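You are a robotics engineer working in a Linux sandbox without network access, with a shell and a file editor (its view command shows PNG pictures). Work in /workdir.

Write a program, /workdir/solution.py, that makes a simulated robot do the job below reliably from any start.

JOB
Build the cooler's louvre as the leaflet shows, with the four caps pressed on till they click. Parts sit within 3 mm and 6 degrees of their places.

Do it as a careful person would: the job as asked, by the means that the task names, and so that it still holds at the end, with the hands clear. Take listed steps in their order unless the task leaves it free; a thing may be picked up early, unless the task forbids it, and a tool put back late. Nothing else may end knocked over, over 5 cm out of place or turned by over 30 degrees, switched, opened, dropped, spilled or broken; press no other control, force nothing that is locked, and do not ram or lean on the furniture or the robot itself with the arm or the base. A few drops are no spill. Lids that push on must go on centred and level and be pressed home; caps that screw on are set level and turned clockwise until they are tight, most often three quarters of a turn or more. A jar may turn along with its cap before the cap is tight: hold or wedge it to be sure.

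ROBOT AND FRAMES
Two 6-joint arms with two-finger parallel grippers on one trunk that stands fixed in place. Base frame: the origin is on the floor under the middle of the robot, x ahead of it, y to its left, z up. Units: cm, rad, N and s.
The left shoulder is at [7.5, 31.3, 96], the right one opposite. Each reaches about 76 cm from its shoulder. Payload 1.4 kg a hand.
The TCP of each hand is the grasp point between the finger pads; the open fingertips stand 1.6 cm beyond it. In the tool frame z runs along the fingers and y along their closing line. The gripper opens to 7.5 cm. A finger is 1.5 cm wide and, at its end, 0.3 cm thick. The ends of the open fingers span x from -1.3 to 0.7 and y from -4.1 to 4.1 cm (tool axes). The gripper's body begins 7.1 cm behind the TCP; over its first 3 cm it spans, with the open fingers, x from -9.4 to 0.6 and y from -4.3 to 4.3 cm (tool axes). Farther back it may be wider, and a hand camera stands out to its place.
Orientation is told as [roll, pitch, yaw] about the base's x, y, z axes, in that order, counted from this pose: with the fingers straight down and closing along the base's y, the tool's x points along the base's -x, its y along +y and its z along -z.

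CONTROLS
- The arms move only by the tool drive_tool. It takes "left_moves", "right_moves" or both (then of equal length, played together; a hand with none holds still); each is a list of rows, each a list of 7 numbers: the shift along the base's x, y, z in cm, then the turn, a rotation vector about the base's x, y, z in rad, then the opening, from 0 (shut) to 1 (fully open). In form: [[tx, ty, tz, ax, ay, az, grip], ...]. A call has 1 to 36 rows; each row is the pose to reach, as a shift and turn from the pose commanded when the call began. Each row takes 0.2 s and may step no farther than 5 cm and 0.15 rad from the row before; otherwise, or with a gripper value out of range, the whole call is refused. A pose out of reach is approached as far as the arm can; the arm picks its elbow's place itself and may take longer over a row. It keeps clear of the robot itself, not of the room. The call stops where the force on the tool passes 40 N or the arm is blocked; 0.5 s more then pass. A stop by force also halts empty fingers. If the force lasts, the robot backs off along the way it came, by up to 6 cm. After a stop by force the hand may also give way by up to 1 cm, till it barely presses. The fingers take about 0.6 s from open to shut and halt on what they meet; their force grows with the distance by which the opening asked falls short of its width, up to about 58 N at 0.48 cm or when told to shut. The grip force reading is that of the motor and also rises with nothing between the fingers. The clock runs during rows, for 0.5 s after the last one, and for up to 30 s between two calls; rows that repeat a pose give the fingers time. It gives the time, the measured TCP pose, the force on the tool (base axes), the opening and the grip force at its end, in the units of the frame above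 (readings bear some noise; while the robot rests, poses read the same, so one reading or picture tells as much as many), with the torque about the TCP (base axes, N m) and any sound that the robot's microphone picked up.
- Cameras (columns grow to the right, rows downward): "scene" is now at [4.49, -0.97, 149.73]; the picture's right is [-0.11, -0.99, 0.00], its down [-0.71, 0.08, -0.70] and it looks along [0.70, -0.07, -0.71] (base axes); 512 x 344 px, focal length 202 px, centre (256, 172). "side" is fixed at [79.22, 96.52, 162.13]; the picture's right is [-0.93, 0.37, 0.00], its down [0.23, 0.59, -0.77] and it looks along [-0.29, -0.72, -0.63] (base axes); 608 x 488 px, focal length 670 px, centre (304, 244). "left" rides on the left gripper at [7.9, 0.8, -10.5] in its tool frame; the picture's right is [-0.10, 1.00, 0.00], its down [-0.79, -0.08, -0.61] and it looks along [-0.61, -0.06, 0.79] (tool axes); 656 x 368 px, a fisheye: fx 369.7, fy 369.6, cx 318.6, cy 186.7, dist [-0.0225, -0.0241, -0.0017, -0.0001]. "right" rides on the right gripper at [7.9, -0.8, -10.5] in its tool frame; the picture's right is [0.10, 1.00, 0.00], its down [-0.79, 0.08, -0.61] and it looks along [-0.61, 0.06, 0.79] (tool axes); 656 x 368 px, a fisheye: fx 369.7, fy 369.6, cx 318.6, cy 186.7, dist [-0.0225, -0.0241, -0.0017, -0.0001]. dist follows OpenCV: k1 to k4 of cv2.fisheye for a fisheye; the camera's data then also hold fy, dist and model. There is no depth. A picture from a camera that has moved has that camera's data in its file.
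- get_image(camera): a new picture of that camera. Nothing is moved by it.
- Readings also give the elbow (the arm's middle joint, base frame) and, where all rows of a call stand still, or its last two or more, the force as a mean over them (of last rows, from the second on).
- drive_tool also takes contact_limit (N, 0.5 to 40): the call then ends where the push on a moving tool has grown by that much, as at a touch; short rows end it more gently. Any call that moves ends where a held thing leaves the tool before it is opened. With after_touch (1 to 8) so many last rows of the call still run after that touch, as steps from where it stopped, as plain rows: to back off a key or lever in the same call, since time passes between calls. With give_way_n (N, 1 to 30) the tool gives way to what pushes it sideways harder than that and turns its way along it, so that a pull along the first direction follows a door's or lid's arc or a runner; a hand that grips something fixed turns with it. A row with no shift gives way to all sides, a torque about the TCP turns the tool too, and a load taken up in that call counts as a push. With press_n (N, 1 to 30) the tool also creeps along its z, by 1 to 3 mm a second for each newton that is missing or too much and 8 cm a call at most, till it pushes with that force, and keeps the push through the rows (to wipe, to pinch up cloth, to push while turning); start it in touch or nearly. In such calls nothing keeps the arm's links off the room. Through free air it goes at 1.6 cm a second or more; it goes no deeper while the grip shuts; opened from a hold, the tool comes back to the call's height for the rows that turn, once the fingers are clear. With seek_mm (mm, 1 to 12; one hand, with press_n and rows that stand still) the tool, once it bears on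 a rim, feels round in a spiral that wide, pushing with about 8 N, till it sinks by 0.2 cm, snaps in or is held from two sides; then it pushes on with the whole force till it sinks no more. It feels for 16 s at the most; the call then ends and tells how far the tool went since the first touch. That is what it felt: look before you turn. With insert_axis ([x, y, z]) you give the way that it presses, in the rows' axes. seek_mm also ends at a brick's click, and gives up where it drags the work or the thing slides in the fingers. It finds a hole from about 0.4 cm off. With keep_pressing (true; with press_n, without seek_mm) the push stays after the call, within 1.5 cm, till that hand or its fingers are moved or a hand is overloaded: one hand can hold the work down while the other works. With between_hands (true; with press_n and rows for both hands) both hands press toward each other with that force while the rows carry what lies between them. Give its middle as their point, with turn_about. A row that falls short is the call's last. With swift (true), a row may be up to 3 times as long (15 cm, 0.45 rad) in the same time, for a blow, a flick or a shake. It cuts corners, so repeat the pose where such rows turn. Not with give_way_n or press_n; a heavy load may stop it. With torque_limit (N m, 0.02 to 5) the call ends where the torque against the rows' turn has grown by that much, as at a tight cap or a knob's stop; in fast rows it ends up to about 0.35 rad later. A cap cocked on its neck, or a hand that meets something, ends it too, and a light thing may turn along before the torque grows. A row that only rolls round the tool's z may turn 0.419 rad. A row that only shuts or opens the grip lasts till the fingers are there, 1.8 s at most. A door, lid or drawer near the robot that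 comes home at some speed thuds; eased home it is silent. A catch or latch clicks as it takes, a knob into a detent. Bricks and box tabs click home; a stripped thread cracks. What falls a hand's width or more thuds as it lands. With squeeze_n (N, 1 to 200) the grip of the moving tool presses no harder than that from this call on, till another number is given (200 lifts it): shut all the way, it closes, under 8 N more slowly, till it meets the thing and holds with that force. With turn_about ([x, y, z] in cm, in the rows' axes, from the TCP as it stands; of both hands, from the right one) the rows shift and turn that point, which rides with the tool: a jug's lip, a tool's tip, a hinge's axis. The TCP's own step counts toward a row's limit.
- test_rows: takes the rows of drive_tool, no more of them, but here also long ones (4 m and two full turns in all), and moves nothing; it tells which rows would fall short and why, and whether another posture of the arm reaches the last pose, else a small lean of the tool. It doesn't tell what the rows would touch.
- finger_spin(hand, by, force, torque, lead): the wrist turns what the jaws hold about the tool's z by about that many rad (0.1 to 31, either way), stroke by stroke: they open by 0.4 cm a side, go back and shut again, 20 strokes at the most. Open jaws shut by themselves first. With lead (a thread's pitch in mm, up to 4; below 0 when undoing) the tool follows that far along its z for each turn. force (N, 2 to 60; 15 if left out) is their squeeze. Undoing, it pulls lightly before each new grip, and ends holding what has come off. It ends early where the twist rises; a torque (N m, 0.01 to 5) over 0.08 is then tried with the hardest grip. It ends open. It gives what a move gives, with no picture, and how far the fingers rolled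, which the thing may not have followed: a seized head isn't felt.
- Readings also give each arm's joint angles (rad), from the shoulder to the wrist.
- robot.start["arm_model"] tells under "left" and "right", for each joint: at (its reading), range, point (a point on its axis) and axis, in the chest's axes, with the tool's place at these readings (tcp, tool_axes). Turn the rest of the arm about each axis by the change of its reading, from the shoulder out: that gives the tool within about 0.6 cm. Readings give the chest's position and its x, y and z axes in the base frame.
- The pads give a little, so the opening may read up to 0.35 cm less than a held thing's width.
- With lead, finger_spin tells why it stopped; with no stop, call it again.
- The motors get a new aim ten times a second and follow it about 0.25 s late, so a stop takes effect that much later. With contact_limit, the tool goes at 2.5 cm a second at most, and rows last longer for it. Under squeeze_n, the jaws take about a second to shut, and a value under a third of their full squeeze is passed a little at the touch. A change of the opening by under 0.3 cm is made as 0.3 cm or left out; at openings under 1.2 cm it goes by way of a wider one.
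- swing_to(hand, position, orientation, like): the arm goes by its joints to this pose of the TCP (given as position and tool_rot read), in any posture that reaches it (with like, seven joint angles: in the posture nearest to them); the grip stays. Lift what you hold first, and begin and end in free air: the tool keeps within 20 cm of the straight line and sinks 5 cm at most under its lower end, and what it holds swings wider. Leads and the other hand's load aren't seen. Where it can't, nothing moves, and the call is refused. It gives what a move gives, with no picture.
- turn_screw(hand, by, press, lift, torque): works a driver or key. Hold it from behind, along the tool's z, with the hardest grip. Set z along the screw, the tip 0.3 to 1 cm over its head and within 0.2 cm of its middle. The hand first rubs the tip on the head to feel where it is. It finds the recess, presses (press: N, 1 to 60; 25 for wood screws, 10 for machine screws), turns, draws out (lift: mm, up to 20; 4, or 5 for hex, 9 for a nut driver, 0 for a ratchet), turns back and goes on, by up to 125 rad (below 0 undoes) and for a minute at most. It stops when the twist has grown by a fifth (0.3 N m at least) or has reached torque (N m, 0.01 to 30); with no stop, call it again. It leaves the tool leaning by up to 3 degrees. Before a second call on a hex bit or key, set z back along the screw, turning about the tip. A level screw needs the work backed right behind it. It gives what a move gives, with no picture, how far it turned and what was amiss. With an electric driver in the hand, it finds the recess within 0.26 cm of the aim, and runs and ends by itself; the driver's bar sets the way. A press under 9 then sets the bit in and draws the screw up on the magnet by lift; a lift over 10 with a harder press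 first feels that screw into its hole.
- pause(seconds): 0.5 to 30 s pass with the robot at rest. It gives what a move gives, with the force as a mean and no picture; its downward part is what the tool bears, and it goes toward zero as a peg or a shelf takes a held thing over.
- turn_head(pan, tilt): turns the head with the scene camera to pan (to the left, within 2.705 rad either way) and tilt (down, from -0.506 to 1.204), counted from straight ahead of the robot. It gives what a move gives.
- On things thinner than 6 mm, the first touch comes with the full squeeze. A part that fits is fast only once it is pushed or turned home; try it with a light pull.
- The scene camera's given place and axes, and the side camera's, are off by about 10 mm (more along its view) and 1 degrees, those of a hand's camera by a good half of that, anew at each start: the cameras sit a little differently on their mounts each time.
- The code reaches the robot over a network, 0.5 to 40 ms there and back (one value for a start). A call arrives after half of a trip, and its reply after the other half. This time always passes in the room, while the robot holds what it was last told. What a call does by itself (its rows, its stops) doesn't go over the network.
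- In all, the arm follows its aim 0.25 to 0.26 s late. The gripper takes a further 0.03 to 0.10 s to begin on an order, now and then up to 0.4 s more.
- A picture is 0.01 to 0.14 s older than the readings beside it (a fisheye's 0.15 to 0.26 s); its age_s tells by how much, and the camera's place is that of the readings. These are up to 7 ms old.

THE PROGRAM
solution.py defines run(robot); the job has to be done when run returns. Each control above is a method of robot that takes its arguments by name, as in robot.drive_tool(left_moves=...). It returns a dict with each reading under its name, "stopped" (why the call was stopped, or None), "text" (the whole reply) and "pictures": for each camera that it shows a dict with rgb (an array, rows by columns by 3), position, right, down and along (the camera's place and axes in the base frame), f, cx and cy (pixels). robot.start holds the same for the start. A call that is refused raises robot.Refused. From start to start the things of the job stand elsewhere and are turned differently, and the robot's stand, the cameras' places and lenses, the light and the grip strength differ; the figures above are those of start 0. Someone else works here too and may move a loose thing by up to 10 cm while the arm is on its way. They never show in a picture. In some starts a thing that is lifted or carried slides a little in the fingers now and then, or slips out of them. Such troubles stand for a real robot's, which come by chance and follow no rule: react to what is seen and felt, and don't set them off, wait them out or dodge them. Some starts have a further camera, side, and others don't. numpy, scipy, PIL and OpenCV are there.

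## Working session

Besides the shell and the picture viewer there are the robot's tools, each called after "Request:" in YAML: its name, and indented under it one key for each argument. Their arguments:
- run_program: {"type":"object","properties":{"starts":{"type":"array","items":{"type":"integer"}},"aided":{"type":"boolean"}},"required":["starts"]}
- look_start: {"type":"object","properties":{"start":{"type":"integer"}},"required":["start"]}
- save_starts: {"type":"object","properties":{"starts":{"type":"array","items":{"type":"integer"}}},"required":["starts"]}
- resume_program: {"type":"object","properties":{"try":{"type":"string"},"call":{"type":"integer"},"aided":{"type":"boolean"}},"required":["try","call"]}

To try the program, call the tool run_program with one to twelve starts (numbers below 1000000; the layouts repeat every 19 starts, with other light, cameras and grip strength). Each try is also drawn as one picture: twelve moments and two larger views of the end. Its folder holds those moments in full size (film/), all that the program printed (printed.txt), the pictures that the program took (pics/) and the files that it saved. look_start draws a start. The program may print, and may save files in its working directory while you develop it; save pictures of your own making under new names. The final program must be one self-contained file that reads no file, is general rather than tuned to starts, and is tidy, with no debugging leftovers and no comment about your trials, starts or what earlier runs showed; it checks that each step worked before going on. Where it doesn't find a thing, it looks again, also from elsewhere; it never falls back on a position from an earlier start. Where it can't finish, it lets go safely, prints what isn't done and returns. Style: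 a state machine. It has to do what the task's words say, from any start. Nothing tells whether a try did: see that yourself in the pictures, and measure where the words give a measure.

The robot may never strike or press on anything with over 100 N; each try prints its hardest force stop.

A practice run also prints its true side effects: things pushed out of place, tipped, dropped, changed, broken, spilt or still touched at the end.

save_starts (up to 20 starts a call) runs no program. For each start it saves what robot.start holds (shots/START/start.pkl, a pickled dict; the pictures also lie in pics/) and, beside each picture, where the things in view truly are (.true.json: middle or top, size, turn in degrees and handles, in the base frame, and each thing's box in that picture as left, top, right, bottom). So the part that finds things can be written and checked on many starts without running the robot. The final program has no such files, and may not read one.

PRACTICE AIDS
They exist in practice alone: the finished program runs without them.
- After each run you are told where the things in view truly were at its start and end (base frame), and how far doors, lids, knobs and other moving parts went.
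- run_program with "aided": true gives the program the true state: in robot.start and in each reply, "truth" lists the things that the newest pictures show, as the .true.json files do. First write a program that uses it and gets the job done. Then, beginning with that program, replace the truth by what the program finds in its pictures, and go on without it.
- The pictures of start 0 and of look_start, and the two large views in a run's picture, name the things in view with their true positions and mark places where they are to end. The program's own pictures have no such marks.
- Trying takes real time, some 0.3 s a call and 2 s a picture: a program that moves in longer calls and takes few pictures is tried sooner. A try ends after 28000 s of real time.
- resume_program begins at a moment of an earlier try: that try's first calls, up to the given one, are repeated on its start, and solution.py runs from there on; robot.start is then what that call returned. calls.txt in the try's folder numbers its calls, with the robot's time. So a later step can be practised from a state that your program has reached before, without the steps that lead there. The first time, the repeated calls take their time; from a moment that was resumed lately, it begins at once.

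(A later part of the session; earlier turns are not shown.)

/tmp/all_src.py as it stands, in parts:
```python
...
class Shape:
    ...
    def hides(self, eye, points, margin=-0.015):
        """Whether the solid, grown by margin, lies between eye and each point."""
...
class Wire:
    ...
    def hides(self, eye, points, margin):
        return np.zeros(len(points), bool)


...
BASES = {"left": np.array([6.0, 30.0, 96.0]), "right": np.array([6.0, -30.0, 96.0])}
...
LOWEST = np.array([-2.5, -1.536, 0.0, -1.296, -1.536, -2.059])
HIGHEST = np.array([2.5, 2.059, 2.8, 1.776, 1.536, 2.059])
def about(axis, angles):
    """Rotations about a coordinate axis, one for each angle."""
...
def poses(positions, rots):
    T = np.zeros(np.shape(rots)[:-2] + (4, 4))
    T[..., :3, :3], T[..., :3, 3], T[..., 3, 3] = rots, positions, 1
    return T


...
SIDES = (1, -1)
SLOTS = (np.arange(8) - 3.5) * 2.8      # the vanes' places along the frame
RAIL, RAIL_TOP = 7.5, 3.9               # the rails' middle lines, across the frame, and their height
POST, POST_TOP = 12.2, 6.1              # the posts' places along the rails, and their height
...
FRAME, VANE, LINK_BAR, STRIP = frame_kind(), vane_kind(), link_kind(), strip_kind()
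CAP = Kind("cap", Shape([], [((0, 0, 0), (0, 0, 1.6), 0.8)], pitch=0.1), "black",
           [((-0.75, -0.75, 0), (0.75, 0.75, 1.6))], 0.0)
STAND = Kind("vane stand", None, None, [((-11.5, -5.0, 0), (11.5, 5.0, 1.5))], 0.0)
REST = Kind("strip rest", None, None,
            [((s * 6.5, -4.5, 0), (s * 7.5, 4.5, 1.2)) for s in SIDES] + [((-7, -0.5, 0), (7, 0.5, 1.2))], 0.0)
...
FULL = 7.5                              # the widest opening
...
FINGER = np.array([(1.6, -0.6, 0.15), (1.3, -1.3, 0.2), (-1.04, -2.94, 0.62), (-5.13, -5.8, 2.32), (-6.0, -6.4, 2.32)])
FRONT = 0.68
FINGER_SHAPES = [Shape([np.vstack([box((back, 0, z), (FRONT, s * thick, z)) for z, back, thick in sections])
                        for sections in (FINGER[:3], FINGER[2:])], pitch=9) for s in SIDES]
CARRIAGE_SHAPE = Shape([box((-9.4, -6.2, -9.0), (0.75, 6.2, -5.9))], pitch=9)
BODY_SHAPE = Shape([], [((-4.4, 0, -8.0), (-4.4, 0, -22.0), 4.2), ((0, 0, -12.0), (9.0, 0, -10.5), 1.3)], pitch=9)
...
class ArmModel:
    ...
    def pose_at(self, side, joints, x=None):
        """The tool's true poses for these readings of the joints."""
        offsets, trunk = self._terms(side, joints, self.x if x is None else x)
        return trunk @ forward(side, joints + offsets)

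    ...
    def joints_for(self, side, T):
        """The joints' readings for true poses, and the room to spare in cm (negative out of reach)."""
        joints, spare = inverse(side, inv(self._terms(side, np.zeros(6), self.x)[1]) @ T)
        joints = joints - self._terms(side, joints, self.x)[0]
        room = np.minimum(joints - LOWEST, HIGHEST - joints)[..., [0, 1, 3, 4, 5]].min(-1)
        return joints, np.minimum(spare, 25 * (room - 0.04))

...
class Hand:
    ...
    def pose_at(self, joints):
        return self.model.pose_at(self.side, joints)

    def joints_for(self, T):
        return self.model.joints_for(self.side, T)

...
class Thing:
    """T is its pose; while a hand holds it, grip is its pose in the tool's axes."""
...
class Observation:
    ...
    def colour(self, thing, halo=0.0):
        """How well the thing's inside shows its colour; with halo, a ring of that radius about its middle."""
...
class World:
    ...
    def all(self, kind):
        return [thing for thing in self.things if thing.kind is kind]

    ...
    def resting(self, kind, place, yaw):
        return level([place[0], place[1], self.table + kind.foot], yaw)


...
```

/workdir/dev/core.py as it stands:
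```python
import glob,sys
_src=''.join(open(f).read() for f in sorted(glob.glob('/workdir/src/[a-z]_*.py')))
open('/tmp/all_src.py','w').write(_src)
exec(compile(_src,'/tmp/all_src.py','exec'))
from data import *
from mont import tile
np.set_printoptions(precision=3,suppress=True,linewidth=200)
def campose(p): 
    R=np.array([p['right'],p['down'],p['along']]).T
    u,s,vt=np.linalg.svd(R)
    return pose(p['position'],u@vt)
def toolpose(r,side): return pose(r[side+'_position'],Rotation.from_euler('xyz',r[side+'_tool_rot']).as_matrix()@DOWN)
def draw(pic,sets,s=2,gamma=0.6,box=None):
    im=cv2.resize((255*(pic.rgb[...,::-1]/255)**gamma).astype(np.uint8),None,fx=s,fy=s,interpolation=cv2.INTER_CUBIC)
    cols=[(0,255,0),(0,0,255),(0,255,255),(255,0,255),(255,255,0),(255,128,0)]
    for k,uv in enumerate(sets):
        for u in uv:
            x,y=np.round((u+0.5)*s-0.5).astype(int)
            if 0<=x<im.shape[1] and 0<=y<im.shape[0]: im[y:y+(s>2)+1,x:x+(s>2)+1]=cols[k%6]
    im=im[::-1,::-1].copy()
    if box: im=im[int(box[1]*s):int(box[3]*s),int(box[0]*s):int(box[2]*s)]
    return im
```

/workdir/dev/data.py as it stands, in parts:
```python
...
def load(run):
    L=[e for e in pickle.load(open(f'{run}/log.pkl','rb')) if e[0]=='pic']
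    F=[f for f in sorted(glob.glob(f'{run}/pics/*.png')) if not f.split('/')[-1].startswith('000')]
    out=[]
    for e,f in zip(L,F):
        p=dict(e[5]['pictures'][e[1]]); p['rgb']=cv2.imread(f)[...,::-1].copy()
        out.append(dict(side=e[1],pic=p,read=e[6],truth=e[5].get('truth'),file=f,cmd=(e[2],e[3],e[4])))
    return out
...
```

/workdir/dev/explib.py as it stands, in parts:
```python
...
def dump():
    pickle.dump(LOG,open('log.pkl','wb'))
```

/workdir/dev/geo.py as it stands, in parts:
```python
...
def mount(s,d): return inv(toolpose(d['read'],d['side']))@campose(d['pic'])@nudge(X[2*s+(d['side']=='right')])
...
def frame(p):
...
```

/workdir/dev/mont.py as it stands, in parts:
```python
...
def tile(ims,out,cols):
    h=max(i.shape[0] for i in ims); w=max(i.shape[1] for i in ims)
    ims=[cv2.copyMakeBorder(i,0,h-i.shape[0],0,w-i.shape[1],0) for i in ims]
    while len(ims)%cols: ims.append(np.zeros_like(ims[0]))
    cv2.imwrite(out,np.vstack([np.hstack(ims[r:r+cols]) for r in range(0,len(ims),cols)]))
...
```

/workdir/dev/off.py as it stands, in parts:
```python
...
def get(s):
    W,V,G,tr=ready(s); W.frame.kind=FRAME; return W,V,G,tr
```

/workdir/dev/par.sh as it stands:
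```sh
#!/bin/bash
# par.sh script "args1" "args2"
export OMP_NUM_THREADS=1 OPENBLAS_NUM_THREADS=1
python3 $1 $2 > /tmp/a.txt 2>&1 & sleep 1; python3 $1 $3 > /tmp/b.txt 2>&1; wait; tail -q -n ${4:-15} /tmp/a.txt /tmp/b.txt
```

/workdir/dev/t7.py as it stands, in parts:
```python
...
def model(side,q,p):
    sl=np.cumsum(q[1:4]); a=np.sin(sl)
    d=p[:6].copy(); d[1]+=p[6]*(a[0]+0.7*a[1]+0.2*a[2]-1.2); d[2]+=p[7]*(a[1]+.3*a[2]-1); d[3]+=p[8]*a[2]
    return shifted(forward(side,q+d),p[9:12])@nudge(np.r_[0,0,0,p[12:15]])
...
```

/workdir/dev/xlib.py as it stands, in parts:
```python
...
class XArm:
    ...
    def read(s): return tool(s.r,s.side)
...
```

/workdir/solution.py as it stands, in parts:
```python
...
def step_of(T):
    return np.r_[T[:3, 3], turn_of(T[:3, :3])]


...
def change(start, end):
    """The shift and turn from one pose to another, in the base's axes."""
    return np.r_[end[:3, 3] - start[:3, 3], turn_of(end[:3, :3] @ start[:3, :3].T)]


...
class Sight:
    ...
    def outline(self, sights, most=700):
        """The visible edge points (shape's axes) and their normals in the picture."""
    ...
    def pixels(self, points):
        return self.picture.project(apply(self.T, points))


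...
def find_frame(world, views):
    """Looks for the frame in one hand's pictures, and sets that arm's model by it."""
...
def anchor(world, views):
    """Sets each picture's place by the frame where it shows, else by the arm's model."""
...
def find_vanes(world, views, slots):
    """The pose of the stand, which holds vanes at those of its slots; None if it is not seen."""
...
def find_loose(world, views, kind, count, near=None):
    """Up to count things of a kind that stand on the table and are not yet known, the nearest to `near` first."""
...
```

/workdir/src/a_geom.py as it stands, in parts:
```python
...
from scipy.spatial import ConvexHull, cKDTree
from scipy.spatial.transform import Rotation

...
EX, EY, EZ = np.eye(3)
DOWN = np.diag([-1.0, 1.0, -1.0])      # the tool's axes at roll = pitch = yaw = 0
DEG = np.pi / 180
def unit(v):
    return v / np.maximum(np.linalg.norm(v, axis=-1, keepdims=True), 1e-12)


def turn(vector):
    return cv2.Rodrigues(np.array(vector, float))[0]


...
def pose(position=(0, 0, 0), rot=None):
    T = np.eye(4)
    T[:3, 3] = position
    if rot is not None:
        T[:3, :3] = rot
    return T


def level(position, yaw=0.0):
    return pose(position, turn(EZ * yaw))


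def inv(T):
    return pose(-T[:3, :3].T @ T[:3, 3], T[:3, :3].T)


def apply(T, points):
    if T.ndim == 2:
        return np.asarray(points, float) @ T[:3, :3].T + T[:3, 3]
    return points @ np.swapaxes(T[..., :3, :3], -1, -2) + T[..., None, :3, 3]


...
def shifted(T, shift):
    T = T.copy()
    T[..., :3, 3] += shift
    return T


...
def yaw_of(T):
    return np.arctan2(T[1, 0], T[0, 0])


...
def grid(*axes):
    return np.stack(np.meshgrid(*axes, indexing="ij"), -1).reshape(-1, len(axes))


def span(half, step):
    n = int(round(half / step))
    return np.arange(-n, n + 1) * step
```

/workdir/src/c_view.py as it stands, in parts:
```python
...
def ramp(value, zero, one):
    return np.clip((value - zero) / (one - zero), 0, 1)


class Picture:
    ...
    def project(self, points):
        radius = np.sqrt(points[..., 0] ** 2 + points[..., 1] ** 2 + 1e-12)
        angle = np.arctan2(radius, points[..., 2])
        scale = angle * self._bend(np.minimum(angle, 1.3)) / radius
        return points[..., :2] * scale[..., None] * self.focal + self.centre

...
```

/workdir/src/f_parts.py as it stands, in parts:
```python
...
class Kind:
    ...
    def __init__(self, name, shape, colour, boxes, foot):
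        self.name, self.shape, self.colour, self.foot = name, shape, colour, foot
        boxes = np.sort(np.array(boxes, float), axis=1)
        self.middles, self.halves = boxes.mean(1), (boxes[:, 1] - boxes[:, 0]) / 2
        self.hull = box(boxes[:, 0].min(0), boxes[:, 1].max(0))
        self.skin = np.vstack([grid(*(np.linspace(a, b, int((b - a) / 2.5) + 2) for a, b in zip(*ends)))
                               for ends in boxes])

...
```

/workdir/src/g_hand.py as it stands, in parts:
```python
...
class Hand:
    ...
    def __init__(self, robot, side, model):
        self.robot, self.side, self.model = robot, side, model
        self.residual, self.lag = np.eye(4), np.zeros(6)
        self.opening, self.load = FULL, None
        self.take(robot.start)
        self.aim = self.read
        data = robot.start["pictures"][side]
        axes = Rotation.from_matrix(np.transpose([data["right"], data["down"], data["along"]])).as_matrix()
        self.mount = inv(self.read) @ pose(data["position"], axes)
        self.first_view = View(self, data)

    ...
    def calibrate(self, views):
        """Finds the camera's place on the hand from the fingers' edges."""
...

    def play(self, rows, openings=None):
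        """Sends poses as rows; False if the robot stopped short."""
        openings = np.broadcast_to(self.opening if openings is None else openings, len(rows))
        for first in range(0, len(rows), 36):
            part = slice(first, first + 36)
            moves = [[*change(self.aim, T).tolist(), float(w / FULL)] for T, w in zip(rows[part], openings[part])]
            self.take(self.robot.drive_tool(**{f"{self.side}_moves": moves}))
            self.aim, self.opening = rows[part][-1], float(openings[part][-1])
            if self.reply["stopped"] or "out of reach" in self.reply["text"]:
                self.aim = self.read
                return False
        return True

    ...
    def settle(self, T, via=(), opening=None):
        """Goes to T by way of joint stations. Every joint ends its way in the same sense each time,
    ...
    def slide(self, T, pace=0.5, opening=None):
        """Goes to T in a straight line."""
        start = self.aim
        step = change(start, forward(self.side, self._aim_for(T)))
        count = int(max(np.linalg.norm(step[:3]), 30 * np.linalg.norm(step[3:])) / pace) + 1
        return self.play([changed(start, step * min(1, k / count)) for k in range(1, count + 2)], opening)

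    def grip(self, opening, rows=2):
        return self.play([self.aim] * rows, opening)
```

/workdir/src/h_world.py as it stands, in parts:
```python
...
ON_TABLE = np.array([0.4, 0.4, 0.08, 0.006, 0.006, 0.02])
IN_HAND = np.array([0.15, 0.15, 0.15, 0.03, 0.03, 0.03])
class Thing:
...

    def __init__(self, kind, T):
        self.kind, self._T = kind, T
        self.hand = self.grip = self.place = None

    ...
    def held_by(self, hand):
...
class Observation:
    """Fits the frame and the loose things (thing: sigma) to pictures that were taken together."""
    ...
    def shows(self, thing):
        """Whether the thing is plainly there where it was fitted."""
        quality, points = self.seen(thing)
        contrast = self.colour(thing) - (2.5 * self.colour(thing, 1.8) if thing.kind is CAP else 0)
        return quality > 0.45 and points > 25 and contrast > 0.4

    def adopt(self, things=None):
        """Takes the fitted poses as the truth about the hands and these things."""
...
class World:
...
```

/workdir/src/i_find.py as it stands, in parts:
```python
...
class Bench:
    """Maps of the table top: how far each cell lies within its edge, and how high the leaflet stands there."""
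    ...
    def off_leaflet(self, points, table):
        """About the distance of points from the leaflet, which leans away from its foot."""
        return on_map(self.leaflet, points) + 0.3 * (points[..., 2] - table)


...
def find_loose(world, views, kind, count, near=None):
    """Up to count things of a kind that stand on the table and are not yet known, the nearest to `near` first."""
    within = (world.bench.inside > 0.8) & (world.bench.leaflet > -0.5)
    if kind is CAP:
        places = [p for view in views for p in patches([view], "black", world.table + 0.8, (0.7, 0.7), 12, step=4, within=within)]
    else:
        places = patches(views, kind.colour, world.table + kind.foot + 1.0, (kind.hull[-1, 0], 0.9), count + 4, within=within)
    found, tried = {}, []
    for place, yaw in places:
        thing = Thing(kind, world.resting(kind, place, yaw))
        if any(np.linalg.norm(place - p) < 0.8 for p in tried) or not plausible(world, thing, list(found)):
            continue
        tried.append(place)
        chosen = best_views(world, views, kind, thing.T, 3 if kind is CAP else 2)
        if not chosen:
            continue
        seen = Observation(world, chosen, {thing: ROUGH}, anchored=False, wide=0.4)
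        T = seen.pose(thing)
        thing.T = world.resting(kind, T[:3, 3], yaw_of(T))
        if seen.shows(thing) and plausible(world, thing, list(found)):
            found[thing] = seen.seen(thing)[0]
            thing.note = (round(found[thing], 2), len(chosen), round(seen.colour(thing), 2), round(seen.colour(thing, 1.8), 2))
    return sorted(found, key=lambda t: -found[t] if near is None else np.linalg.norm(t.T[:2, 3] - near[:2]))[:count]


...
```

View /tmp/m.png

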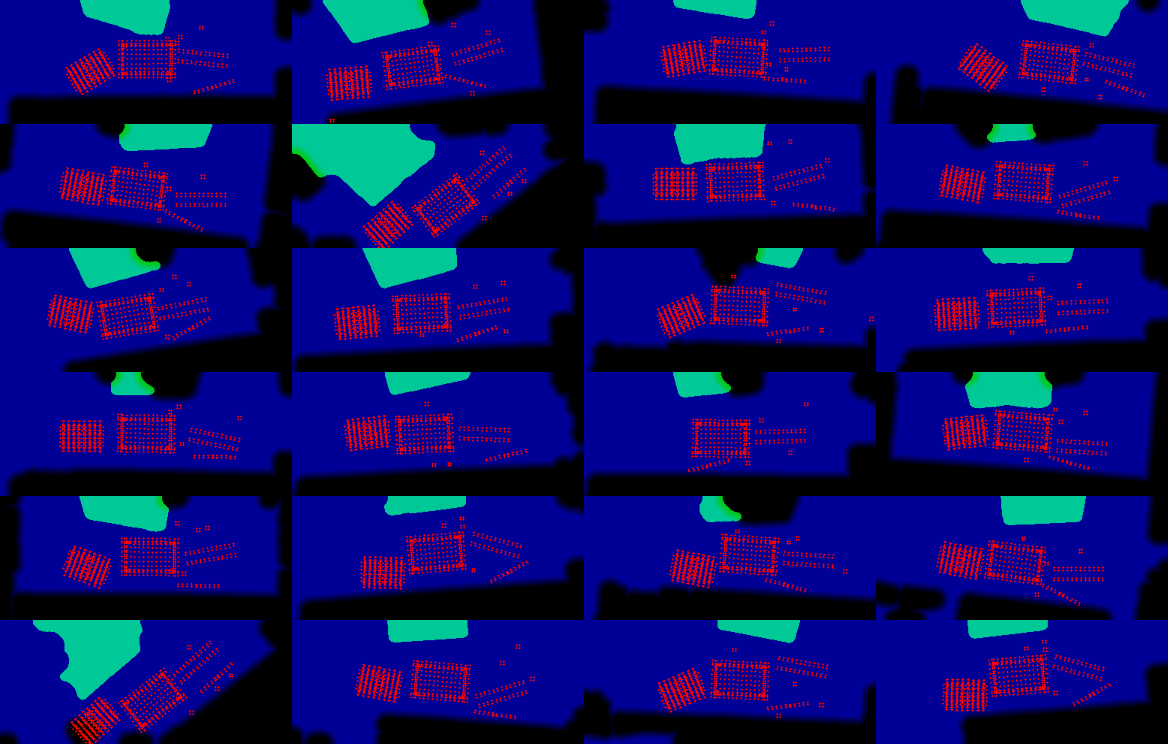

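```bash
cd /workdir && python3 - <<'E'
s=open('src/i_find.py').read()
s=s.replace("        if not chosen:\n            continue\n        seen = Obs","        if len(chosen) < (2 if kind is CAP else 1):\n            continue\n        seen = Obs")
s=s.replace("round(seen.colour(thing, 1.8), 2))\n","round(seen.colour(thing, 1.8), 2))  #D\n")
open('src/i_find.py','w').write(s)
E
cat > src/j_plan.py <<'E'
# ---------------------------------------------------------------- keeping clear

def finger_points():
    depths = np.r_[np.arange(1.6, -2.6, -0.5), -3.5, -4.7, -6.0]
    backs, thicks = (np.interp(-depths, -FINGER[:, 0], FINGER[:, k]) for k in (1, 2))
    return np.vstack([grid(np.linspace(back, FRONT, int((FRONT - back) / 0.7) + 2), [0, thick], [z])
                      for z, back, thick in zip(depths, backs, thicks)])


FINGER_POINTS = finger_points()
BODY_BALLS = np.vstack([grid(np.linspace(-8.4, -0.3, 5), np.linspace(-3.8, 3.8, 5), [-7.8, -9.3], [1.0]),
                        grid([-4.4], [0], [-12, -15, -18], [4.0]),
                        [(2.0, 0, -12.0, 1.5), (4.8, 0, -12.0, 1.5)], grid([8.2], [-0.8, 0.8], [-11.0], [1.9])])
FAR = 4.0                               # distances beyond this are all alike


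def hand_balls(width, load=()):
    """Balls (middle and radius, in the tool's axes) that make up a hand with the points of its load."""
    points = [(FINGER_POINTS + EY * width / 2) * [1, s, 1] for s in SIDES] + [np.reshape(load, (-1, 3))]
    return np.vstack([BODY_BALLS, np.pad(np.vstack(points), ((0, 0), (0, 1)))])


def load_points(hand):
    return apply(hand.load.grip, hand.load.kind.skin) if hand.load else ()


def clearance(world, tools, balls, skip=()):
    """For each pose of the tool, the least distance from its balls to the table and what stands on it."""
    points, radii = apply(tools, balls[:, :3]), balls[:, 3]
    apart = np.minimum(points[..., 2] - world.table, world.bench.off_leaflet(points, world.table))
    for thing in world.things:
        if not thing.hand and thing not in skip:
            local, hull = apply(inv(thing.T), points), thing.kind.hull
            near = np.maximum(hull[0] - local, local - hull[-1]).max(-1) - radii < FAR
            if near.any():
                apart[near] = np.minimum(apart[near], thing.kind.distance(local[near]))
    return np.minimum((apart - radii).min(-1), FAR)


def arm_balls(hand, joints, width):
    """Middles and radii of balls along a whole arm, for each row of joints."""
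    balls = hand_balls(width, load_points(hand))
    balls = np.vstack([balls[:len(BODY_BALLS)], balls[len(BODY_BALLS)::5]])
    bones = hand.model.bones(hand.side, joints)
    along = np.concatenate([np.linspace(bones[:, k], bones[:, k + 1], n, axis=1) for k, n in enumerate((5, 7, 3))], 1)
    return np.concatenate([along, apply(hand.pose_at(joints), balls[:, :3])], 1), np.r_[np.full(15, 4.5), balls[:, 3]]


def arms_apart(hand, joints, width, other, other_joints):
    """For each row of joints, the distance to the other arm in any of its postures."""
    points, radii = arm_balls(hand, joints, width)
    others, other_radii = arm_balls(other, np.atleast_2d(other_joints), other.width)
    gaps = cdist(points.reshape(-1, 3), others.reshape(-1, 3)) - np.tile(other_radii, len(others))
    return (gaps.min(1).reshape(len(joints), -1) - radii).min(1)


def route(world, hand, T, width):
    """Joint stations by which a hand gets to T with the most room, and by how much that room falls short."""
    def raised(T, rise, back):
        inward = unit((BASES[hand.side] - T[:3, 3]) * [1, 1, 0])
        return np.clip(hand.joints_for(shifted(T, rise * EZ + back * inward))[0], LOWEST + [0, 0, 0.3, 0.1, 0.1, 0.1], HIGHEST - 0.1)

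    other, balls = world.other(hand), hand_balls(width, load_points(hand))
    start, goal = hand.T, hand.joints_for(T)[0]
    detours = [[]] + [[raised(end, rise, back) for end in ends]
                      for rise, back in ((4, 0), (8, 1), (13, 3), (8, 10), (16, 12)) for ends in ([T], [start], [start, T])]
    best = -np.inf, []
    for via in detours:
        stations = np.array([hand.joints, *via, goal])
        joints = np.vstack([np.linspace(a, b, int(np.abs(b - a) @ [22, 22, 14, 9, 9, 6]) + 2) for a, b in zip(stations, stations[1:])])
        tools = hand.pose_at(joints)
        room = np.minimum(clearance(world, tools, balls), arms_apart(hand, joints, width, other, other.joints) - 1)
        wanted = [room[k] - 0.3 + 0.25 * np.linalg.norm(tools[:, :3, 3] - tools[k, :3, 3], axis=1) for k in (0, -1)]
        spare = (room - np.minimum(np.minimum(*wanted), 2.5)).min()
        if spare > best[0] + 0.05:
            best = spare, via
        if spare >= 0:
            break
    return best[1], -best[0]


# ---------------------------------------------------------------- grips

class Grip:
    """A way to hold a thing: the tool's pose in its axes, the width held, and the opening on the way there."""

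    def __init__(self, centre, bite, yaw, lean, tilt, width, opening, cost):
        rot = about(1, -tilt * DEG) @ DOWN
        lowest = (np.array([(FRONT, 0, 1.6), (-0.6, 0, 1.6), (-1.3, 0, 1.3)]) @ rot[2]).min()
        place = 0.1 * rot[:, 0]
        place += rot[:, 2] * (-bite - lowest - place[2]) / rot[2, 2]
        self.T = pose(centre, about(2, yaw * DEG) @ about(0, lean * DEG)) @ pose(place, rot)
        self.width, self.opening, self.cost, self.lean = width, opening, cost, lean


def turns(count):
    return np.array([level((0, 0, 0), 2 * np.pi * k / count) for k in range(count)])


class Handling:
    """How a kind of thing is held and set in.

    alike: the turns that leave it the same; above: how high over a grip the fingertips are free of it;
    entry: how high over its seat it is free; marks: its points that have to meet the seat."""

    def __init__(self, grips, alike, above, entry, marks, tolerance):
        self.grips, self.alike, self.above, self.entry = grips, alike, above, entry
        self.marks, self.tolerance = np.array(marks, float), tolerance


HANDLING = {
    VANE: Handling([Grip((0, -back, 2.4), 0.9, 90, 0, tilt, 0.3, 2.0, abs(tilt - 25) / 25 + abs(back - 2.6) / 2)
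                    for back in (2.6, 3.6) for tilt in range(5, 51, 5)],
                   turns(2), 2.6, 3.6, [(0, s * 6.6, 0) for s in SIDES], 0.08),
    LINK_BAR: Handling([Grip((0, 0, 3.3), 0.95, 90, 0, tilt, 1.9, 3.6, abs(tilt - 25) / 25) for tilt in range(5, 51, 5)],
                       turns(2), 2.4, 2.8, [(s * 9.8, 0, 0) for s in SIDES], 0.06),
    STRIP: Handling([Grip((x, 0, 0.6), 0.35, 0, 0, tilt, 1.4, 3.0, abs(tilt) / 40 + abs(x) / 4)
                     for x in span(5, 2.5) for tilt in range(-30, 31, 10)] +
                    [Grip((x, 0, 0.5), 0.55, 0, lean, tilt, 1.72, 2.8, 1.0 + abs(tilt) / 40 + abs(x) / 4)
                     for x in span(5, 2.5) for lean in (35, -35) for tilt in range(-30, 31, 10)],
                    turns(2), 2.0, 2.6, [(s * POST, 0, 0) for s in SIDES], 0.06),
    CAP: Handling([Grip((0, 0, 1.0), 0.65, 0, 0, tilt, 1.6, 3.4, abs(tilt - 20) / 25) for tilt in range(0, 51, 5)],
                  turns(36), 1.8, 1.6, [(0, 0, 0)], 0.05)}


class Move:
    """A hand carries a thing with a grip; taken and put are the turns of the thing that suit the arm."""

    def __init__(self, cost, hand, thing, grip, taken, goal):
        self.cost, self.hand, self.thing, self.grip, self.taken, self.goal = cost, hand, thing, grip, taken, goal


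def stances(world, hand, thing, T, opening=None, rise=0.0):
    """For each grip of a thing that stood at T: its cost (inf where it can't be had) and the thing's best turn."""
    handling = HANDLING[thing.kind]
    tools = T @ handling.alike[None] @ np.array([grip.T for grip in handling.grips])[:, None]
    joints, room = hand.joints_for(tools)
    room = np.minimum(room, hand.joints_for(shifted(tools, 5 * EZ))[1] + 0.3)
    costs = np.where(room > 0.4, 2 * ramp(room, 3.0, 0.4) ** 2 + 0.3 * (joints[..., 4:] ** 2).sum(-1), np.inf)
    for n, grip in enumerate(handling.grips):
        able = np.isfinite(costs[n])
        if able.any():
            balls = hand_balls(grip.opening if opening is None else grip.width + opening)
            heights = (rise + np.array([0, 1.5]))[:, None, None] * EZ
            free = clearance(world, shifted(np.array([tools[n, able]] * 2), heights), balls, [thing]).min(0)
            costs[n, able] += np.where(free > 0.15, 2 * ramp(free, 1.0, 0.15) ** 2, np.inf)
    return costs.min(1), handling.alike[costs.argmin(1)]


def best_move(world, thing, start, goal, rise=0.0):
    """The best way for one hand to carry a thing from start to goal; None if there is none."""
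    grips, moves = HANDLING[thing.kind].grips, []
    for hand in world.hands:
        taking, taken = stances(world, hand, thing, start)
        if np.isfinite(taking).any():
            putting, put = stances(world, hand, thing, goal, 0.9, rise)
            costs = taking + putting + [grip.cost for grip in grips]
            n = np.argmin(costs)
            if np.isfinite(costs[n]):
                moves.append(Move(costs[n], hand, thing, grips[n], taken[n], goal @ put[n]))
    return min(moves, key=lambda move: move.cost, default=None)


# ---------------------------------------------------------------- where to watch from

WATCH_TURNS = np.array([about(2, yaw * DEG) @ about(1, -tilt * DEG) @ about(2, roll * DEG) @ DOWN
                        for yaw, tilt, roll in grid(span(120, 15), np.arange(0, 71, 10), span(90, 30))])
WATCH_BEARING = unit(np.array([-0.42, 0.0, 1.0]))       # in the tool's axes, between the picture's edge and the fingers


def watching_pose(world, hand, points, worker=None, work=None):
    """A pose from which a hand's camera sees the points well: across the worker's line of sight,
    and clear of the worker, whose tool will be at the poses `work`."""
    middle, other = points.mean(0), world.other(hand)
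    busy = worker.joints_for(work)[0] if worker else other.joints
    tools = np.vstack([poses(middle - WATCH_TURNS @ (hand.mount[:3, 3] + distance * WATCH_BEARING), WATCH_TURNS)
                       for distance in (19, 23, 28, 35, 45)] + [hand.T[None]])
    joints, room = hand.joints_for(tools)
    eyes = apply(tools, hand.mount[None, :3, 3])[:, 0]
    lines, distances = unit(middle - eyes), np.linalg.norm(middle - eyes, axis=1)
    worth = ramp(-lines[:, 2], 0.15, 0.5) / distances * np.exp(-0.15 * (joints[:, 4:] ** 2).sum(1)) * (room > 1.0)
    hiding = [(thing.kind.shape, thing.T) for thing in world.things if thing.kind is FRAME]
    if worker:
        across = unit(np.cross(middle - apply(work[0], worker.mount[:3, 3]), EZ))
        worth *= 0.1 + (lines @ across) ** 2 + 0.3 * lines[:, 2] ** 2
        hiding += [(shape, work[0] @ pose(EY * s * worker.width / 2)) for s, shape in zip(SIDES, FINGER_SHAPES)]
        hiding += [(CARRIAGE_SHAPE, work[0]), (BODY_SHAPE, work[0])]
    worth[-1] *= 1.25
    best, found, balls = 0.0, None, hand_balls(FULL)
    for n in np.argsort(-worth)[:400]:
        if worth[n] <= best:
            break
        seen = apply(inv(tools[n] @ hand.mount), points)
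        free = hand.first_view.free(hand.first_view.picture.project(seen)) & (seen[:, 2] > 1)
        for shape, T in hiding:
            free &= ~shape.hides(apply(inv(T), eyes[n]), apply(inv(T), points), 0.0)
        if worth[n] * free.mean() ** 2 > best and clearance(world, tools[n:n + 1], balls)[0] > 3 \
                and arms_apart(hand, joints[n:n + 1], FULL, other, busy)[0] > 4:
            best, found = worth[n] * free.mean() ** 2, tools[n]
    return found


E
sed -i 's/^from scipy.spatial.transform/from scipy.spatial.distance import cdist\nfrom scipy.spatial.transform/' src/a_geom.py
cat > dev/t14.py <<'E'
from off import *
import time
def truth_world(s):
    W,V,G,tr=get(s); W.bench=Bench(W,V); B=inv(G)
    for h in W.hands: h.first_view=[v for v in V if v.hand is h][0]; h.residual=np.eye(4)
    def P(t): return B@level([*t['centre'][:2],t['foot_top_z'][0]],t['yaw']*DEG)
    for kind,name in((VANE,'vane'),(STRIP,'keeper strip'),(LINK_BAR,'link bar'),(CAP,'press cap'),(REST,'strip rest')):
        W.things+=[Thing(kind,P(t)) for t in tr.get(name,[])]
    v=W.all(VANE); W.things.append(Thing(STAND,W.resting(STAND,np.mean([x.T[:3,3] for x in v],0),yaw_of(v[0].T))))
    return W
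if __name__=='__main__':
  for a in sys.argv[1:]:
    s=int(a); W=truth_world(s); F=W.frame.T; t0=time.time()
    def d(m): return '  -  ' if m is None else f'{m.hand.side[0]}{m.cost:4.1f}'
    v=W.all(VANE); v.sort(key=lambda x:x.T[1,3])
    print(s,'vane',*[d(best_move(W,v[0],v[0].T,F@pose([x,0,.75]))) for x in SLOTS[[0,2,4,7]]],'|',d(best_move(W,v[-1],v[-1].T,F@pose([SLOTS[0],0,.75]))),
      'link',*[d(best_move(W,l,l.T,F@pose([0,0,1.75]))) for l in W.all(LINK_BAR)],
      'strip',*[d(best_move(W,l,l.T,F@pose([0,y,3.9]),1.0)) for l in W.all(STRIP) for y in (-RAIL,RAIL)],
      'cap',*[''.join((lambda m:'-' if m is None else m.hand.side[0])(best_move(W,l,l.T,F@pose([x,y,4.9]))) for x in (-POST,POST) for y in (-RAIL,RAIL)) for l in W.all(CAP)],round(time.time()-t0),flush=True)
E
cd dev; ./par.sh t14.py "0 1 2 3 4 5 6 7 8" "9 10 11 12 13 14 15 16 17 18"
```

```text
0 vane l 0.7 l 0.7 l 1.2 l 3.1 | l 0.5 link r 0.6 strip r 2.0 r 5.3 r 4.7 r 5.5 cap ---- rlrr r-rr r-rr 5
1 vane l 0.5 l 0.5 l 0.5 l 0.6 | l 0.6 link l 0.8 strip r 2.5 r 6.1 r 4.7 r 6.2 cap llrr ---- r-rr ---- 3
2 vane l 0.6 l 0.8 l 1.2 r 4.0 | l 0.5 link r 0.3 strip r 1.9 r 5.2 r 5.0 r 5.4 cap ---- rrrr rrrr r-rr 4
3 vane l 1.2 l 1.6   -     -   | l 1.3 link r 0.1 strip r 1.3 r 4.8 r 5.1 r 5.1 cap rrrr rrrr rrrr rrrr 6
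4 vane l 0.5 l 0.5 l 0.5 l 0.8 | l 0.5 link r 0.9 strip r 2.1 r 5.4 r 2.1 r 5.7 cap llll r-rr llrr r-rr 6
5 vane r 0.5 r 0.5 r 0.5 r 0.5 | l 1.4 link r 0.4 strip r 2.7 r 4.6 r 4.9 r 5.0 cap rrrr rrrr rrrr ---- 5
6 vane l 0.6 l 0.6 l 1.1 l 5.5 | l 0.6 link r 0.3 strip r 1.8 r 5.0 r 3.6 r 5.2 cap ---- rlrr rrrr ---- 3
7 vane l 0.5 l 0.7 l 1.2 l 4.8 | l 0.5 link r 0.5 strip r 1.9 r 5.0 r 1.7 r 5.2 cap r-rr r-rr ---- 2
8 vane l 0.5 l 0.6 l 0.6 l 1.1 | l 0.6 link r 0.7 strip r 2.6 r 5.4 r 4.2 r 5.6 cap r-rr llrr ---- r-rr 4
9 vane l 0.5 l 0.5 l 0.5 l 0.8 | l 0.5 link r 0.8 strip r 2.4 r 5.6 r 3.1 r 5.9 cap lllr r-rr r-rr r-rr 6
10 vane l 0.9 l 1.4 r 1.5 r 1.9 | l 0.8 link r 0.3 strip r 4.4 r 4.8 r 4.4 r 4.8 cap ---- rlrr rrrr rrrr 4
11 vane l 0.5 l 0.6 l 0.8 l 2.3 | l 0.5 link r 0.5 strip r 2.4 r 5.4 r 4.9 r 5.7 cap llrr r-rr r-rr ---- 5
12 vane l 0.5 l 0.5 l 0.8 l 1.6 | l 0.5 link r 0.3 strip r 1.5 r 5.7 r 1.7 r 5.1 cap rrrr rlrr rrrr r-rr 5
13 vane l 0.5 l 0.5 l 0.6 l 1.2 | l 0.5 link r 0.8 strip r 2.6 r 5.3 r 2.4 r 5.7 cap llrr llrr r-rr ---- 6
14 vane l 0.5 l 0.6 l 0.6 l 1.1 | l 0.5 link l 0.3 strip r 1.6 r 4.9 r 1.6 r 4.9 cap r-rr llrr r-rr r-rr 6
15 vane l 0.5 l 0.6 l 0.8 l 2.1 | l 0.5 link r 0.6 strip r 2.0 r 5.3 r 2.0 r 5.6 cap r-rr llrr r-rr r-rr 5
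16 vane l 0.5 l 0.8 l 1.2 l 4.1 | l 0.6 link r 0.3 strip r 1.5 r 5.3 r 2.4 r 5.4 cap r-rr r-rr rlrr rrrr 5
17 vane l 0.5 l 0.6 l 1.1 l 4.4 | l 0.5 link r 0.7 strip r 2.5 r 5.2 r 4.7 r 5.6 cap ---- ---- r-rr rlrr 3
18 vane l 1.0 r 1.1 r 1.1 r 1.0 | l 0.9 link r 0.1 strip r 1.2 r 4.9 r 3.1 r 5.1 cap ---- rrrr rrrr rrrr 4
```

```bash
cd /workdir && python3 - <<'E'
s=open('src/g_hand.py').read()
s=s.replace('''    def play(self, rows, openings=None):''','''    def play(self, rows, openings=None, **options):''')
s=s.replace('''self.robot.drive_tool(**{f"{self.side}_moves": moves}))''','''self.robot.drive_tool(**{f"{self.side}_moves": moves}, **options))''')
s=s.replace('''    def grip(self, opening, rows=2):
        return self.play([self.aim] * rows, opening)''','''    def grip(self, opening, **options):
        return self.play([self.aim] * 2, opening, **options)''')
s=s.replace('''                self.aim = self.read
                return False''','''                note("STOP", self.side, self.reply["stopped"], self.reply["text"][:150])  #D
                self.aim = self.read
                return False''')
open('src/g_hand.py','w').write(s)
E
cat > build.py <<'E'
import sys,glob
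src=''.join(open(f).read() for f in sorted(glob.glob('/workdir/src/[a-z]_*.py')))
if len(sys.argv)==1: src=''.join(l for l in src.splitlines(True) if not l.rstrip().endswith('#D'))
for f in sys.argv[1:]: src+='\n'+(open(f).read() if f.endswith('.py') else f)
open('/workdir/solution.py','w').write(src.rstrip()+'\n')
compile(src,'solution.py','exec'); print(len(src.split('\n')),'lines')
E
cat > src/k_skills.py <<'E'
# ---------------------------------------------------------------- skills

# Places to look from: heading (positive toward the other arm), radius, height, outward tilt.
LOOKOUTS = [(-20, 42, 102, 25), (-5, 27, 99, 0), (15, 44, 102, 27), (28, 34, 103, 12)]
MORE_LOOKOUTS = [(45, 30, 99, 0), (28, 51, 94, 24), (-5, 50, 95, 20), (-40, 34, 103, 12)]
PARKING = (-25, 27, 99, 0)


class Trouble(Exception):
    """A step did not work."""


class Lost(Trouble):
    """A thing is not where it was thought to be."""


def lookout(hand, heading, radius, height, tilt):
    rot = about(2, heading * DEG * (1 if hand.side == "right" else -1))
    return pose(BASES[hand.side] * [1, 1, 0] + rot @ [radius, 0, height], rot @ about(1, -tilt * DEG) @ DOWN)


def travel(world, hand, T, opening=None):
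    """Takes a hand to T round what is in its way; the other arm makes room if need be."""
    via, other = [], world.other(hand)
    if world.bench:
        width = hand.width if hand.load else max(hand.width, opening or 0)
        via, short = route(world, hand, T, width)
        near = arms_apart(hand, hand.joints_for(T)[0][None], width, other, other.joints)[0] < 3
        if (near or short > 0.5) and not other.load and not other.parked:
            park(world, other)
            via, short = route(world, hand, T, width)
        if short > 0.3: note("route short", hand.side, short)  #D
    if np.linalg.norm(change(hand.T, T)[:3]) > 12:
        hand.residual = np.eye(4)
    hand.parked = False
    return hand.settle(T, via, opening)


def park(world, hand):
    if not hand.parked:
        hand.parked = True
        hand.settle(lookout(hand, *PARKING), route(world, hand, lookout(hand, *PARKING), hand.width)[0])
        hand.residual = np.eye(4)


def look(world, hands, loose, wide=1.0):
    seen = Observation(world, [hand.view() for hand in hands], loose, wide=wide)
    note_look(seen)  #D
    return seen


def watch(world, hand, kind, T, worker=None, work=None):
    """Takes a hand to where it sees a thing at T well; False if there is no such place."""
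    place = watching_pose(world, hand, apply(T, kind.sight_points), worker, work)
    if place is not None and np.abs(change(hand.T, place)).max() > 1e-6:
        travel(world, hand, place, FULL)
    return place is not None


def take(world, move):
    """Grips a thing where it is seen to be, and lifts it."""
    hand, thing, grip, handling = move.hand, move.thing, move.grip, HANDLING[move.thing.kind]

    def grasp(rise):
        return shifted(thing.T @ move.taken @ grip.T, rise * EZ)

    travel(world, hand, grasp(handling.above + 2.5), grip.opening)
    for attempt in range(5):
        before = thing.T
        seen = look(world, [hand], {thing: ON_TABLE})
        if not seen.shows(thing):
            raise Lost(f"the {thing.kind.name} is not where it was")
        seen.adopt()
        for other in world.things:
            if other is not thing and thing.place is not None and thing.place in (other, other.place):
                other.T = shifted(other.T, (thing.T - before)[:3, 3] * [1, 1, 0])
        miss = change(hand.T, grasp(handling.above))
        note("take", hand.side, thing.kind.name, miss)  #D
        if np.abs(miss[:2]).max() < 0.15 and np.abs(miss[2]) < 0.4 and np.abs(miss[3:]).max() < 0.025:
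            break
        travel(world, hand, grasp(handling.above))
    hand.slide(grasp(0))
    note("down", change(hand.T, grasp(0)), hand.force)  #D
    hand.grip(0.0, squeeze_n=handling.squeeze)
    note("shut", hand.width, hand.reply[hand.side + "_grip_force"], change(hand.T, grasp(0)))  #D
    held = grip.width - min(0.45, 0.7 * grip.width) < hand.width < grip.width + 0.3
    if held:
        thing.T = shifted(thing.T, hand.T[:3, 1] * (hand.T[:3, 1] @ change(grasp(0), hand.T)[:3]))
        thing.held_by(hand)
        thing.place = None
    else:
        hand.grip(grip.opening)
    hand.slide(shifted(hand.T, (handling.lift if held else handling.above + 2) * EZ), 0.8)
    if not held:
        raise Trouble(f"the fingers missed the {thing.kind.name}")


def behold(world, hands, thing):
    """Finds how a held thing sits in the fingers, and where."""
    for scale in (1, 4):
        seen = look(world, hands, {thing: IN_HAND * scale}, wide=scale ** 0.3)
        if seen.shows(thing):
            seen.adopt()
            return seen
    raise Lost(f"the {thing.kind.name} does not show in the fingers")


def misses(thing, T):
    marks = HANDLING[thing.kind].marks
    return apply(thing.T, marks) - apply(T, marks)


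def line_up(world, hands, thing, T, tolerance):
    """Brings a held thing to T by looking and correcting."""
    for attempt in range(7):
        behold(world, hands, thing)
        miss = misses(thing, T)
        note("line", thing.kind.name, step_of(inv(T) @ thing.T), thing.hand.force)  #D
        if np.abs(miss[:, :2]).max() < tolerance * (1 + attempt / 6) and np.abs(miss[:, 2]).max() < 0.25 \
                and thing.T[:3, 2] @ T[:3, 2] > np.cos(2.5 * DEG):
            return
        thing.hand.settle(T @ inv(thing.grip))


def bring(world, move):
    """Carries a held thing over its goal, with the other hand watching; gives the hands that see it."""
    hand, thing, handling = move.hand, move.thing, HANDLING[move.thing.kind]
    work = np.array([shifted(move.goal, rise * EZ) @ inv(thing.grip) for rise in (handling.entry, 0, handling.entry + 4)])
    watcher = world.other(hand)
    hands = [hand, watcher] if watch(world, watcher, thing.kind, shifted(move.goal, handling.entry * EZ), hand, work) else [hand]
    travel(world, hand, shifted(work[0], 1.0 * EZ))
    return hands


def let_go(world, move):
    hand, thing = move.hand, move.thing
    thing.held_by(None)
    hand.grip(move.grip.width + 1.2)
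    hand.slide(shifted(hand.T, (HANDLING[thing.kind].above + 2.5) * EZ), 0.8)


E
python3 - <<'E'
s=open('/workdir/src/j_plan.py').read()
s=s.replace('''    alike: the turns that leave it the same; above: how high over a grip the fingertips are free of it;
    entry: how high over its seat it is free; marks: its points that have to meet the seat."""

    def __init__(self, grips, alike, above, entry, marks, tolerance):
        self.grips, self.alike, self.above, self.entry = grips, alike, above, entry
''','''    alike: the turns that leave it the same; above: how high over a grip the fingertips are free of it;
    entry: how high over its seat it is free; marks: its points that have to meet the seat."""

    def __init__(self, grips, alike, above, entry, marks, tolerance, squeeze=30):
        self.grips, self.alike, self.above, self.entry = grips, alike, above, entry
        self.squeeze, self.lift = squeeze, entry + 1.0
''')
open('/workdir/src/j_plan.py','w').write(s)
s=open('/workdir/src/g_hand.py').read()
s=s.replace("self.opening, self.load = FULL, None","self.opening, self.load, self.parked = FULL, None, False")
open('/workdir/src/g_hand.py','w').write(s)
s=open('/workdir/src/f_parts.py').read()
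s=s.replace('''        self.skin = np.vstack(''','''        self.sight_points = grid(*(np.linspace(a, b, 7 if b - a > 6 else 2) for a, b in zip(*self.hull[[0, -1]])))
        self.skin = np.vstack(''')
open('/workdir/src/f_parts.py','w').write(s)
E
cat > src/l_job.py <<'E'
# ---------------------------------------------------------------- the job

WANTED = {VANE: 8, STRIP: 2, LINK_BAR: 1, CAP: 4}


def tour(world, places):
    """Pictures from these places of both hands."""
    views = []
    for hand in world.hands:
        for place in places:
            travel(world, hand, lookout(hand, *place), 0.0)
            views.append(hand.view())
        travel(world, hand, lookout(hand, *PARKING))
        hand.parked = True
    return views


def take_stock(world, views):
    """Adds the things that the pictures show and that are still missing."""
    if not world.all(STAND):
        T = find_vanes(world, views, list(range(8)))
        if T is not None:
            stand = Thing(STAND, T)
            world.things += [stand] + [Thing(VANE, T @ pose([x, 0, VANE.foot]), stand) for x in SLOTS]
    for kind in (STRIP, LINK_BAR, CAP):
        missing = WANTED[kind] - len(world.all(kind))
        world.things += find_loose(world, views, kind, missing) if missing else []
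    strips = world.all(STRIP)
    if len(strips) == 2 and not world.all(REST):
        world.things.append(Thing(REST, world.resting(REST, (strips[0].T + strips[1].T)[:3, 3] / 2, yaw_of(strips[0].T))))
    return all(len(world.all(kind)) == count for kind, count in WANTED.items())


def survey(world):
    views = tour(world, LOOKOUTS)
    for hand in world.hands:
        own = [view for view in views if view.hand is hand]
        hand.calibrate([hand.first_view] + own[:2])
        for view in own:
            view.tool = hand.pose_at(view.joints)
        find_frame(world, own)
    anchor(world, views)
    anchor(world, views)
    world.bench = Bench(world, views)
    if not take_stock(world, views):
        more = tour(world, MORE_LOOKOUTS)
        anchor(world, more)
        take_stock(world, views + more)
    note("found", [len(world.all(kind)) for kind in WANTED])  #D


E
sed -i 's/    def __init__(self, kind, T):\n        self.kind, self._T/XX/' src/h_world.py
python3 - <<'E'
s=open('/workdir/src/h_world.py').read()
s=s.replace('''    def __init__(self, kind, T):
        self.kind, self._T = kind, T
        self.hand = self.grip = self.place = None''','''    def __init__(self, kind, T, place=None):
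        self.kind, self._T, self.place = kind, T, place
        self.hand = self.grip = None''')
open('/workdir/src/h_world.py','w').write(s)
E
cat > dev/rec.py <<'E'
# ======== development harness
import pickle as _pk, time as _time, traceback as _tb, os as _os
np.set_printoptions(precision=2, suppress=True, linewidth=200)
_LOG = []; _NOTES = []; _N = [0]
def note(*a):
    _NOTES.append(f'[{len(_LOG)-1}] '+' '.join(f'{x:.2f}' if isinstance(x,(float,np.floating)) else str(x) for x in a))
def note_look(seen):
    F=seen.world.frame
    note('  look',*[f"{v.hand.side[0]}:F{seen.seen(F,[v])[0]:.2f}/{seen.seen(F,[v])[1]}"+''.join(f" t{seen.seen(t,[v])[0]:.2f}/{seen.seen(t,[v])[1]}" for t in seen.loose) for v in seen.views],*[f'c{seen.colour(t):.2f}' for t in seen.loose],'x',seen.x.reshape(-1,6)[:,:3].ravel())
    ims=[]
    for v in seen.views:
        im=cv2.resize((255*(v.picture.rgb[...,::-1]/255)**.7).astype(np.uint8),None,fx=2,fy=2,interpolation=cv2.INTER_CUBIC)
        for x in seen.fit.sights:
            if x.used and x.picture is v.picture:
                for u in x.pixels(x.outline(seen.fit.sights,900)[0]):
                    a,b=np.round(u*2+.5).astype(int); im[b:b+1,a:a+2]=(0,255,0) if x.key[1] is F else (0,0,255)
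        ims.append(im[::-1,::-1])
    cv2.imwrite(f'look{len(_LOG)-1:04d}.jpg',np.vstack(ims),[cv2.IMWRITE_JPEG_QUALITY,85])
def _strip(r): return {k: (v if k != 'pictures' else {c: {a: b for a, b in p.items() if a != 'rgb'} for c, p in v.items()}) for k, v in r.items()}
class _Rec:
    def __init__(s, robot):
        s._r, s.start, s.Refused = robot, robot.start, robot.Refused
        _LOG.append(('start', {}, _strip(robot.start)))
    def __getattr__(s, name):
        def f(**kw):
            try: r = getattr(s._r, name)(**kw)
            except s.Refused as e:
                _LOG.append((name, kw, {'refused': str(e)})); raise
            _LOG.append((name, kw, _strip(r)))
            for k in r:
                if 'sound' in k and r[k]: note('SOUND',r[k])
            return r
        return f
_run = run
def run(robot):
    t0=_time.process_time()
    try: _run(_Rec(robot))
    except Exception: print(_tb.format_exc()[-700:]); note(_tb.format_exc())
    finally:
        note('cpu',_time.process_time()-t0)
        _pk.dump(_LOG, open('log.pkl', 'wb')); open('notes.txt','w').write('\n'.join(_NOTES)+'\n')
E
cat > dev/x4.py <<'E'
def run(robot):
    W=World(robot); survey(W)
    vanes=sorted(W.all(VANE),key=lambda t:t.T[1,3])
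    for k,v in zip((3,2,0),vanes):
        m=best_move(W,v,v.T,W.frame.T@pose([SLOTS[k],0,.75])); note('MOVE',m.hand.side,m.cost)
        take(W,m); hands=bring(W,m); H=HANDLING[VANE]
        line_up(W,hands,v,shifted(m.goal,H.entry*EZ),H.tolerance)
        m.hand.slide(shifted(m.goal,-.1*EZ)@inv(v.grip)); behold(W,hands,v); note('in',step_of(inv(m.goal)@v.T),m.hand.force)
        let_go(W,m); seen=look(W,hands,{v:IN_HAND}); seen.adopt(); note('left',step_of(inv(m.goal)@v.T))
    for h in W.hands: park(W,h)
E
cat >> dev/core.py <<'E'
def note(*a): pass
def note_look(s): pass
E
python3 build.py dev/x4.py dev/rec.py
```

```text
1603 lines
```

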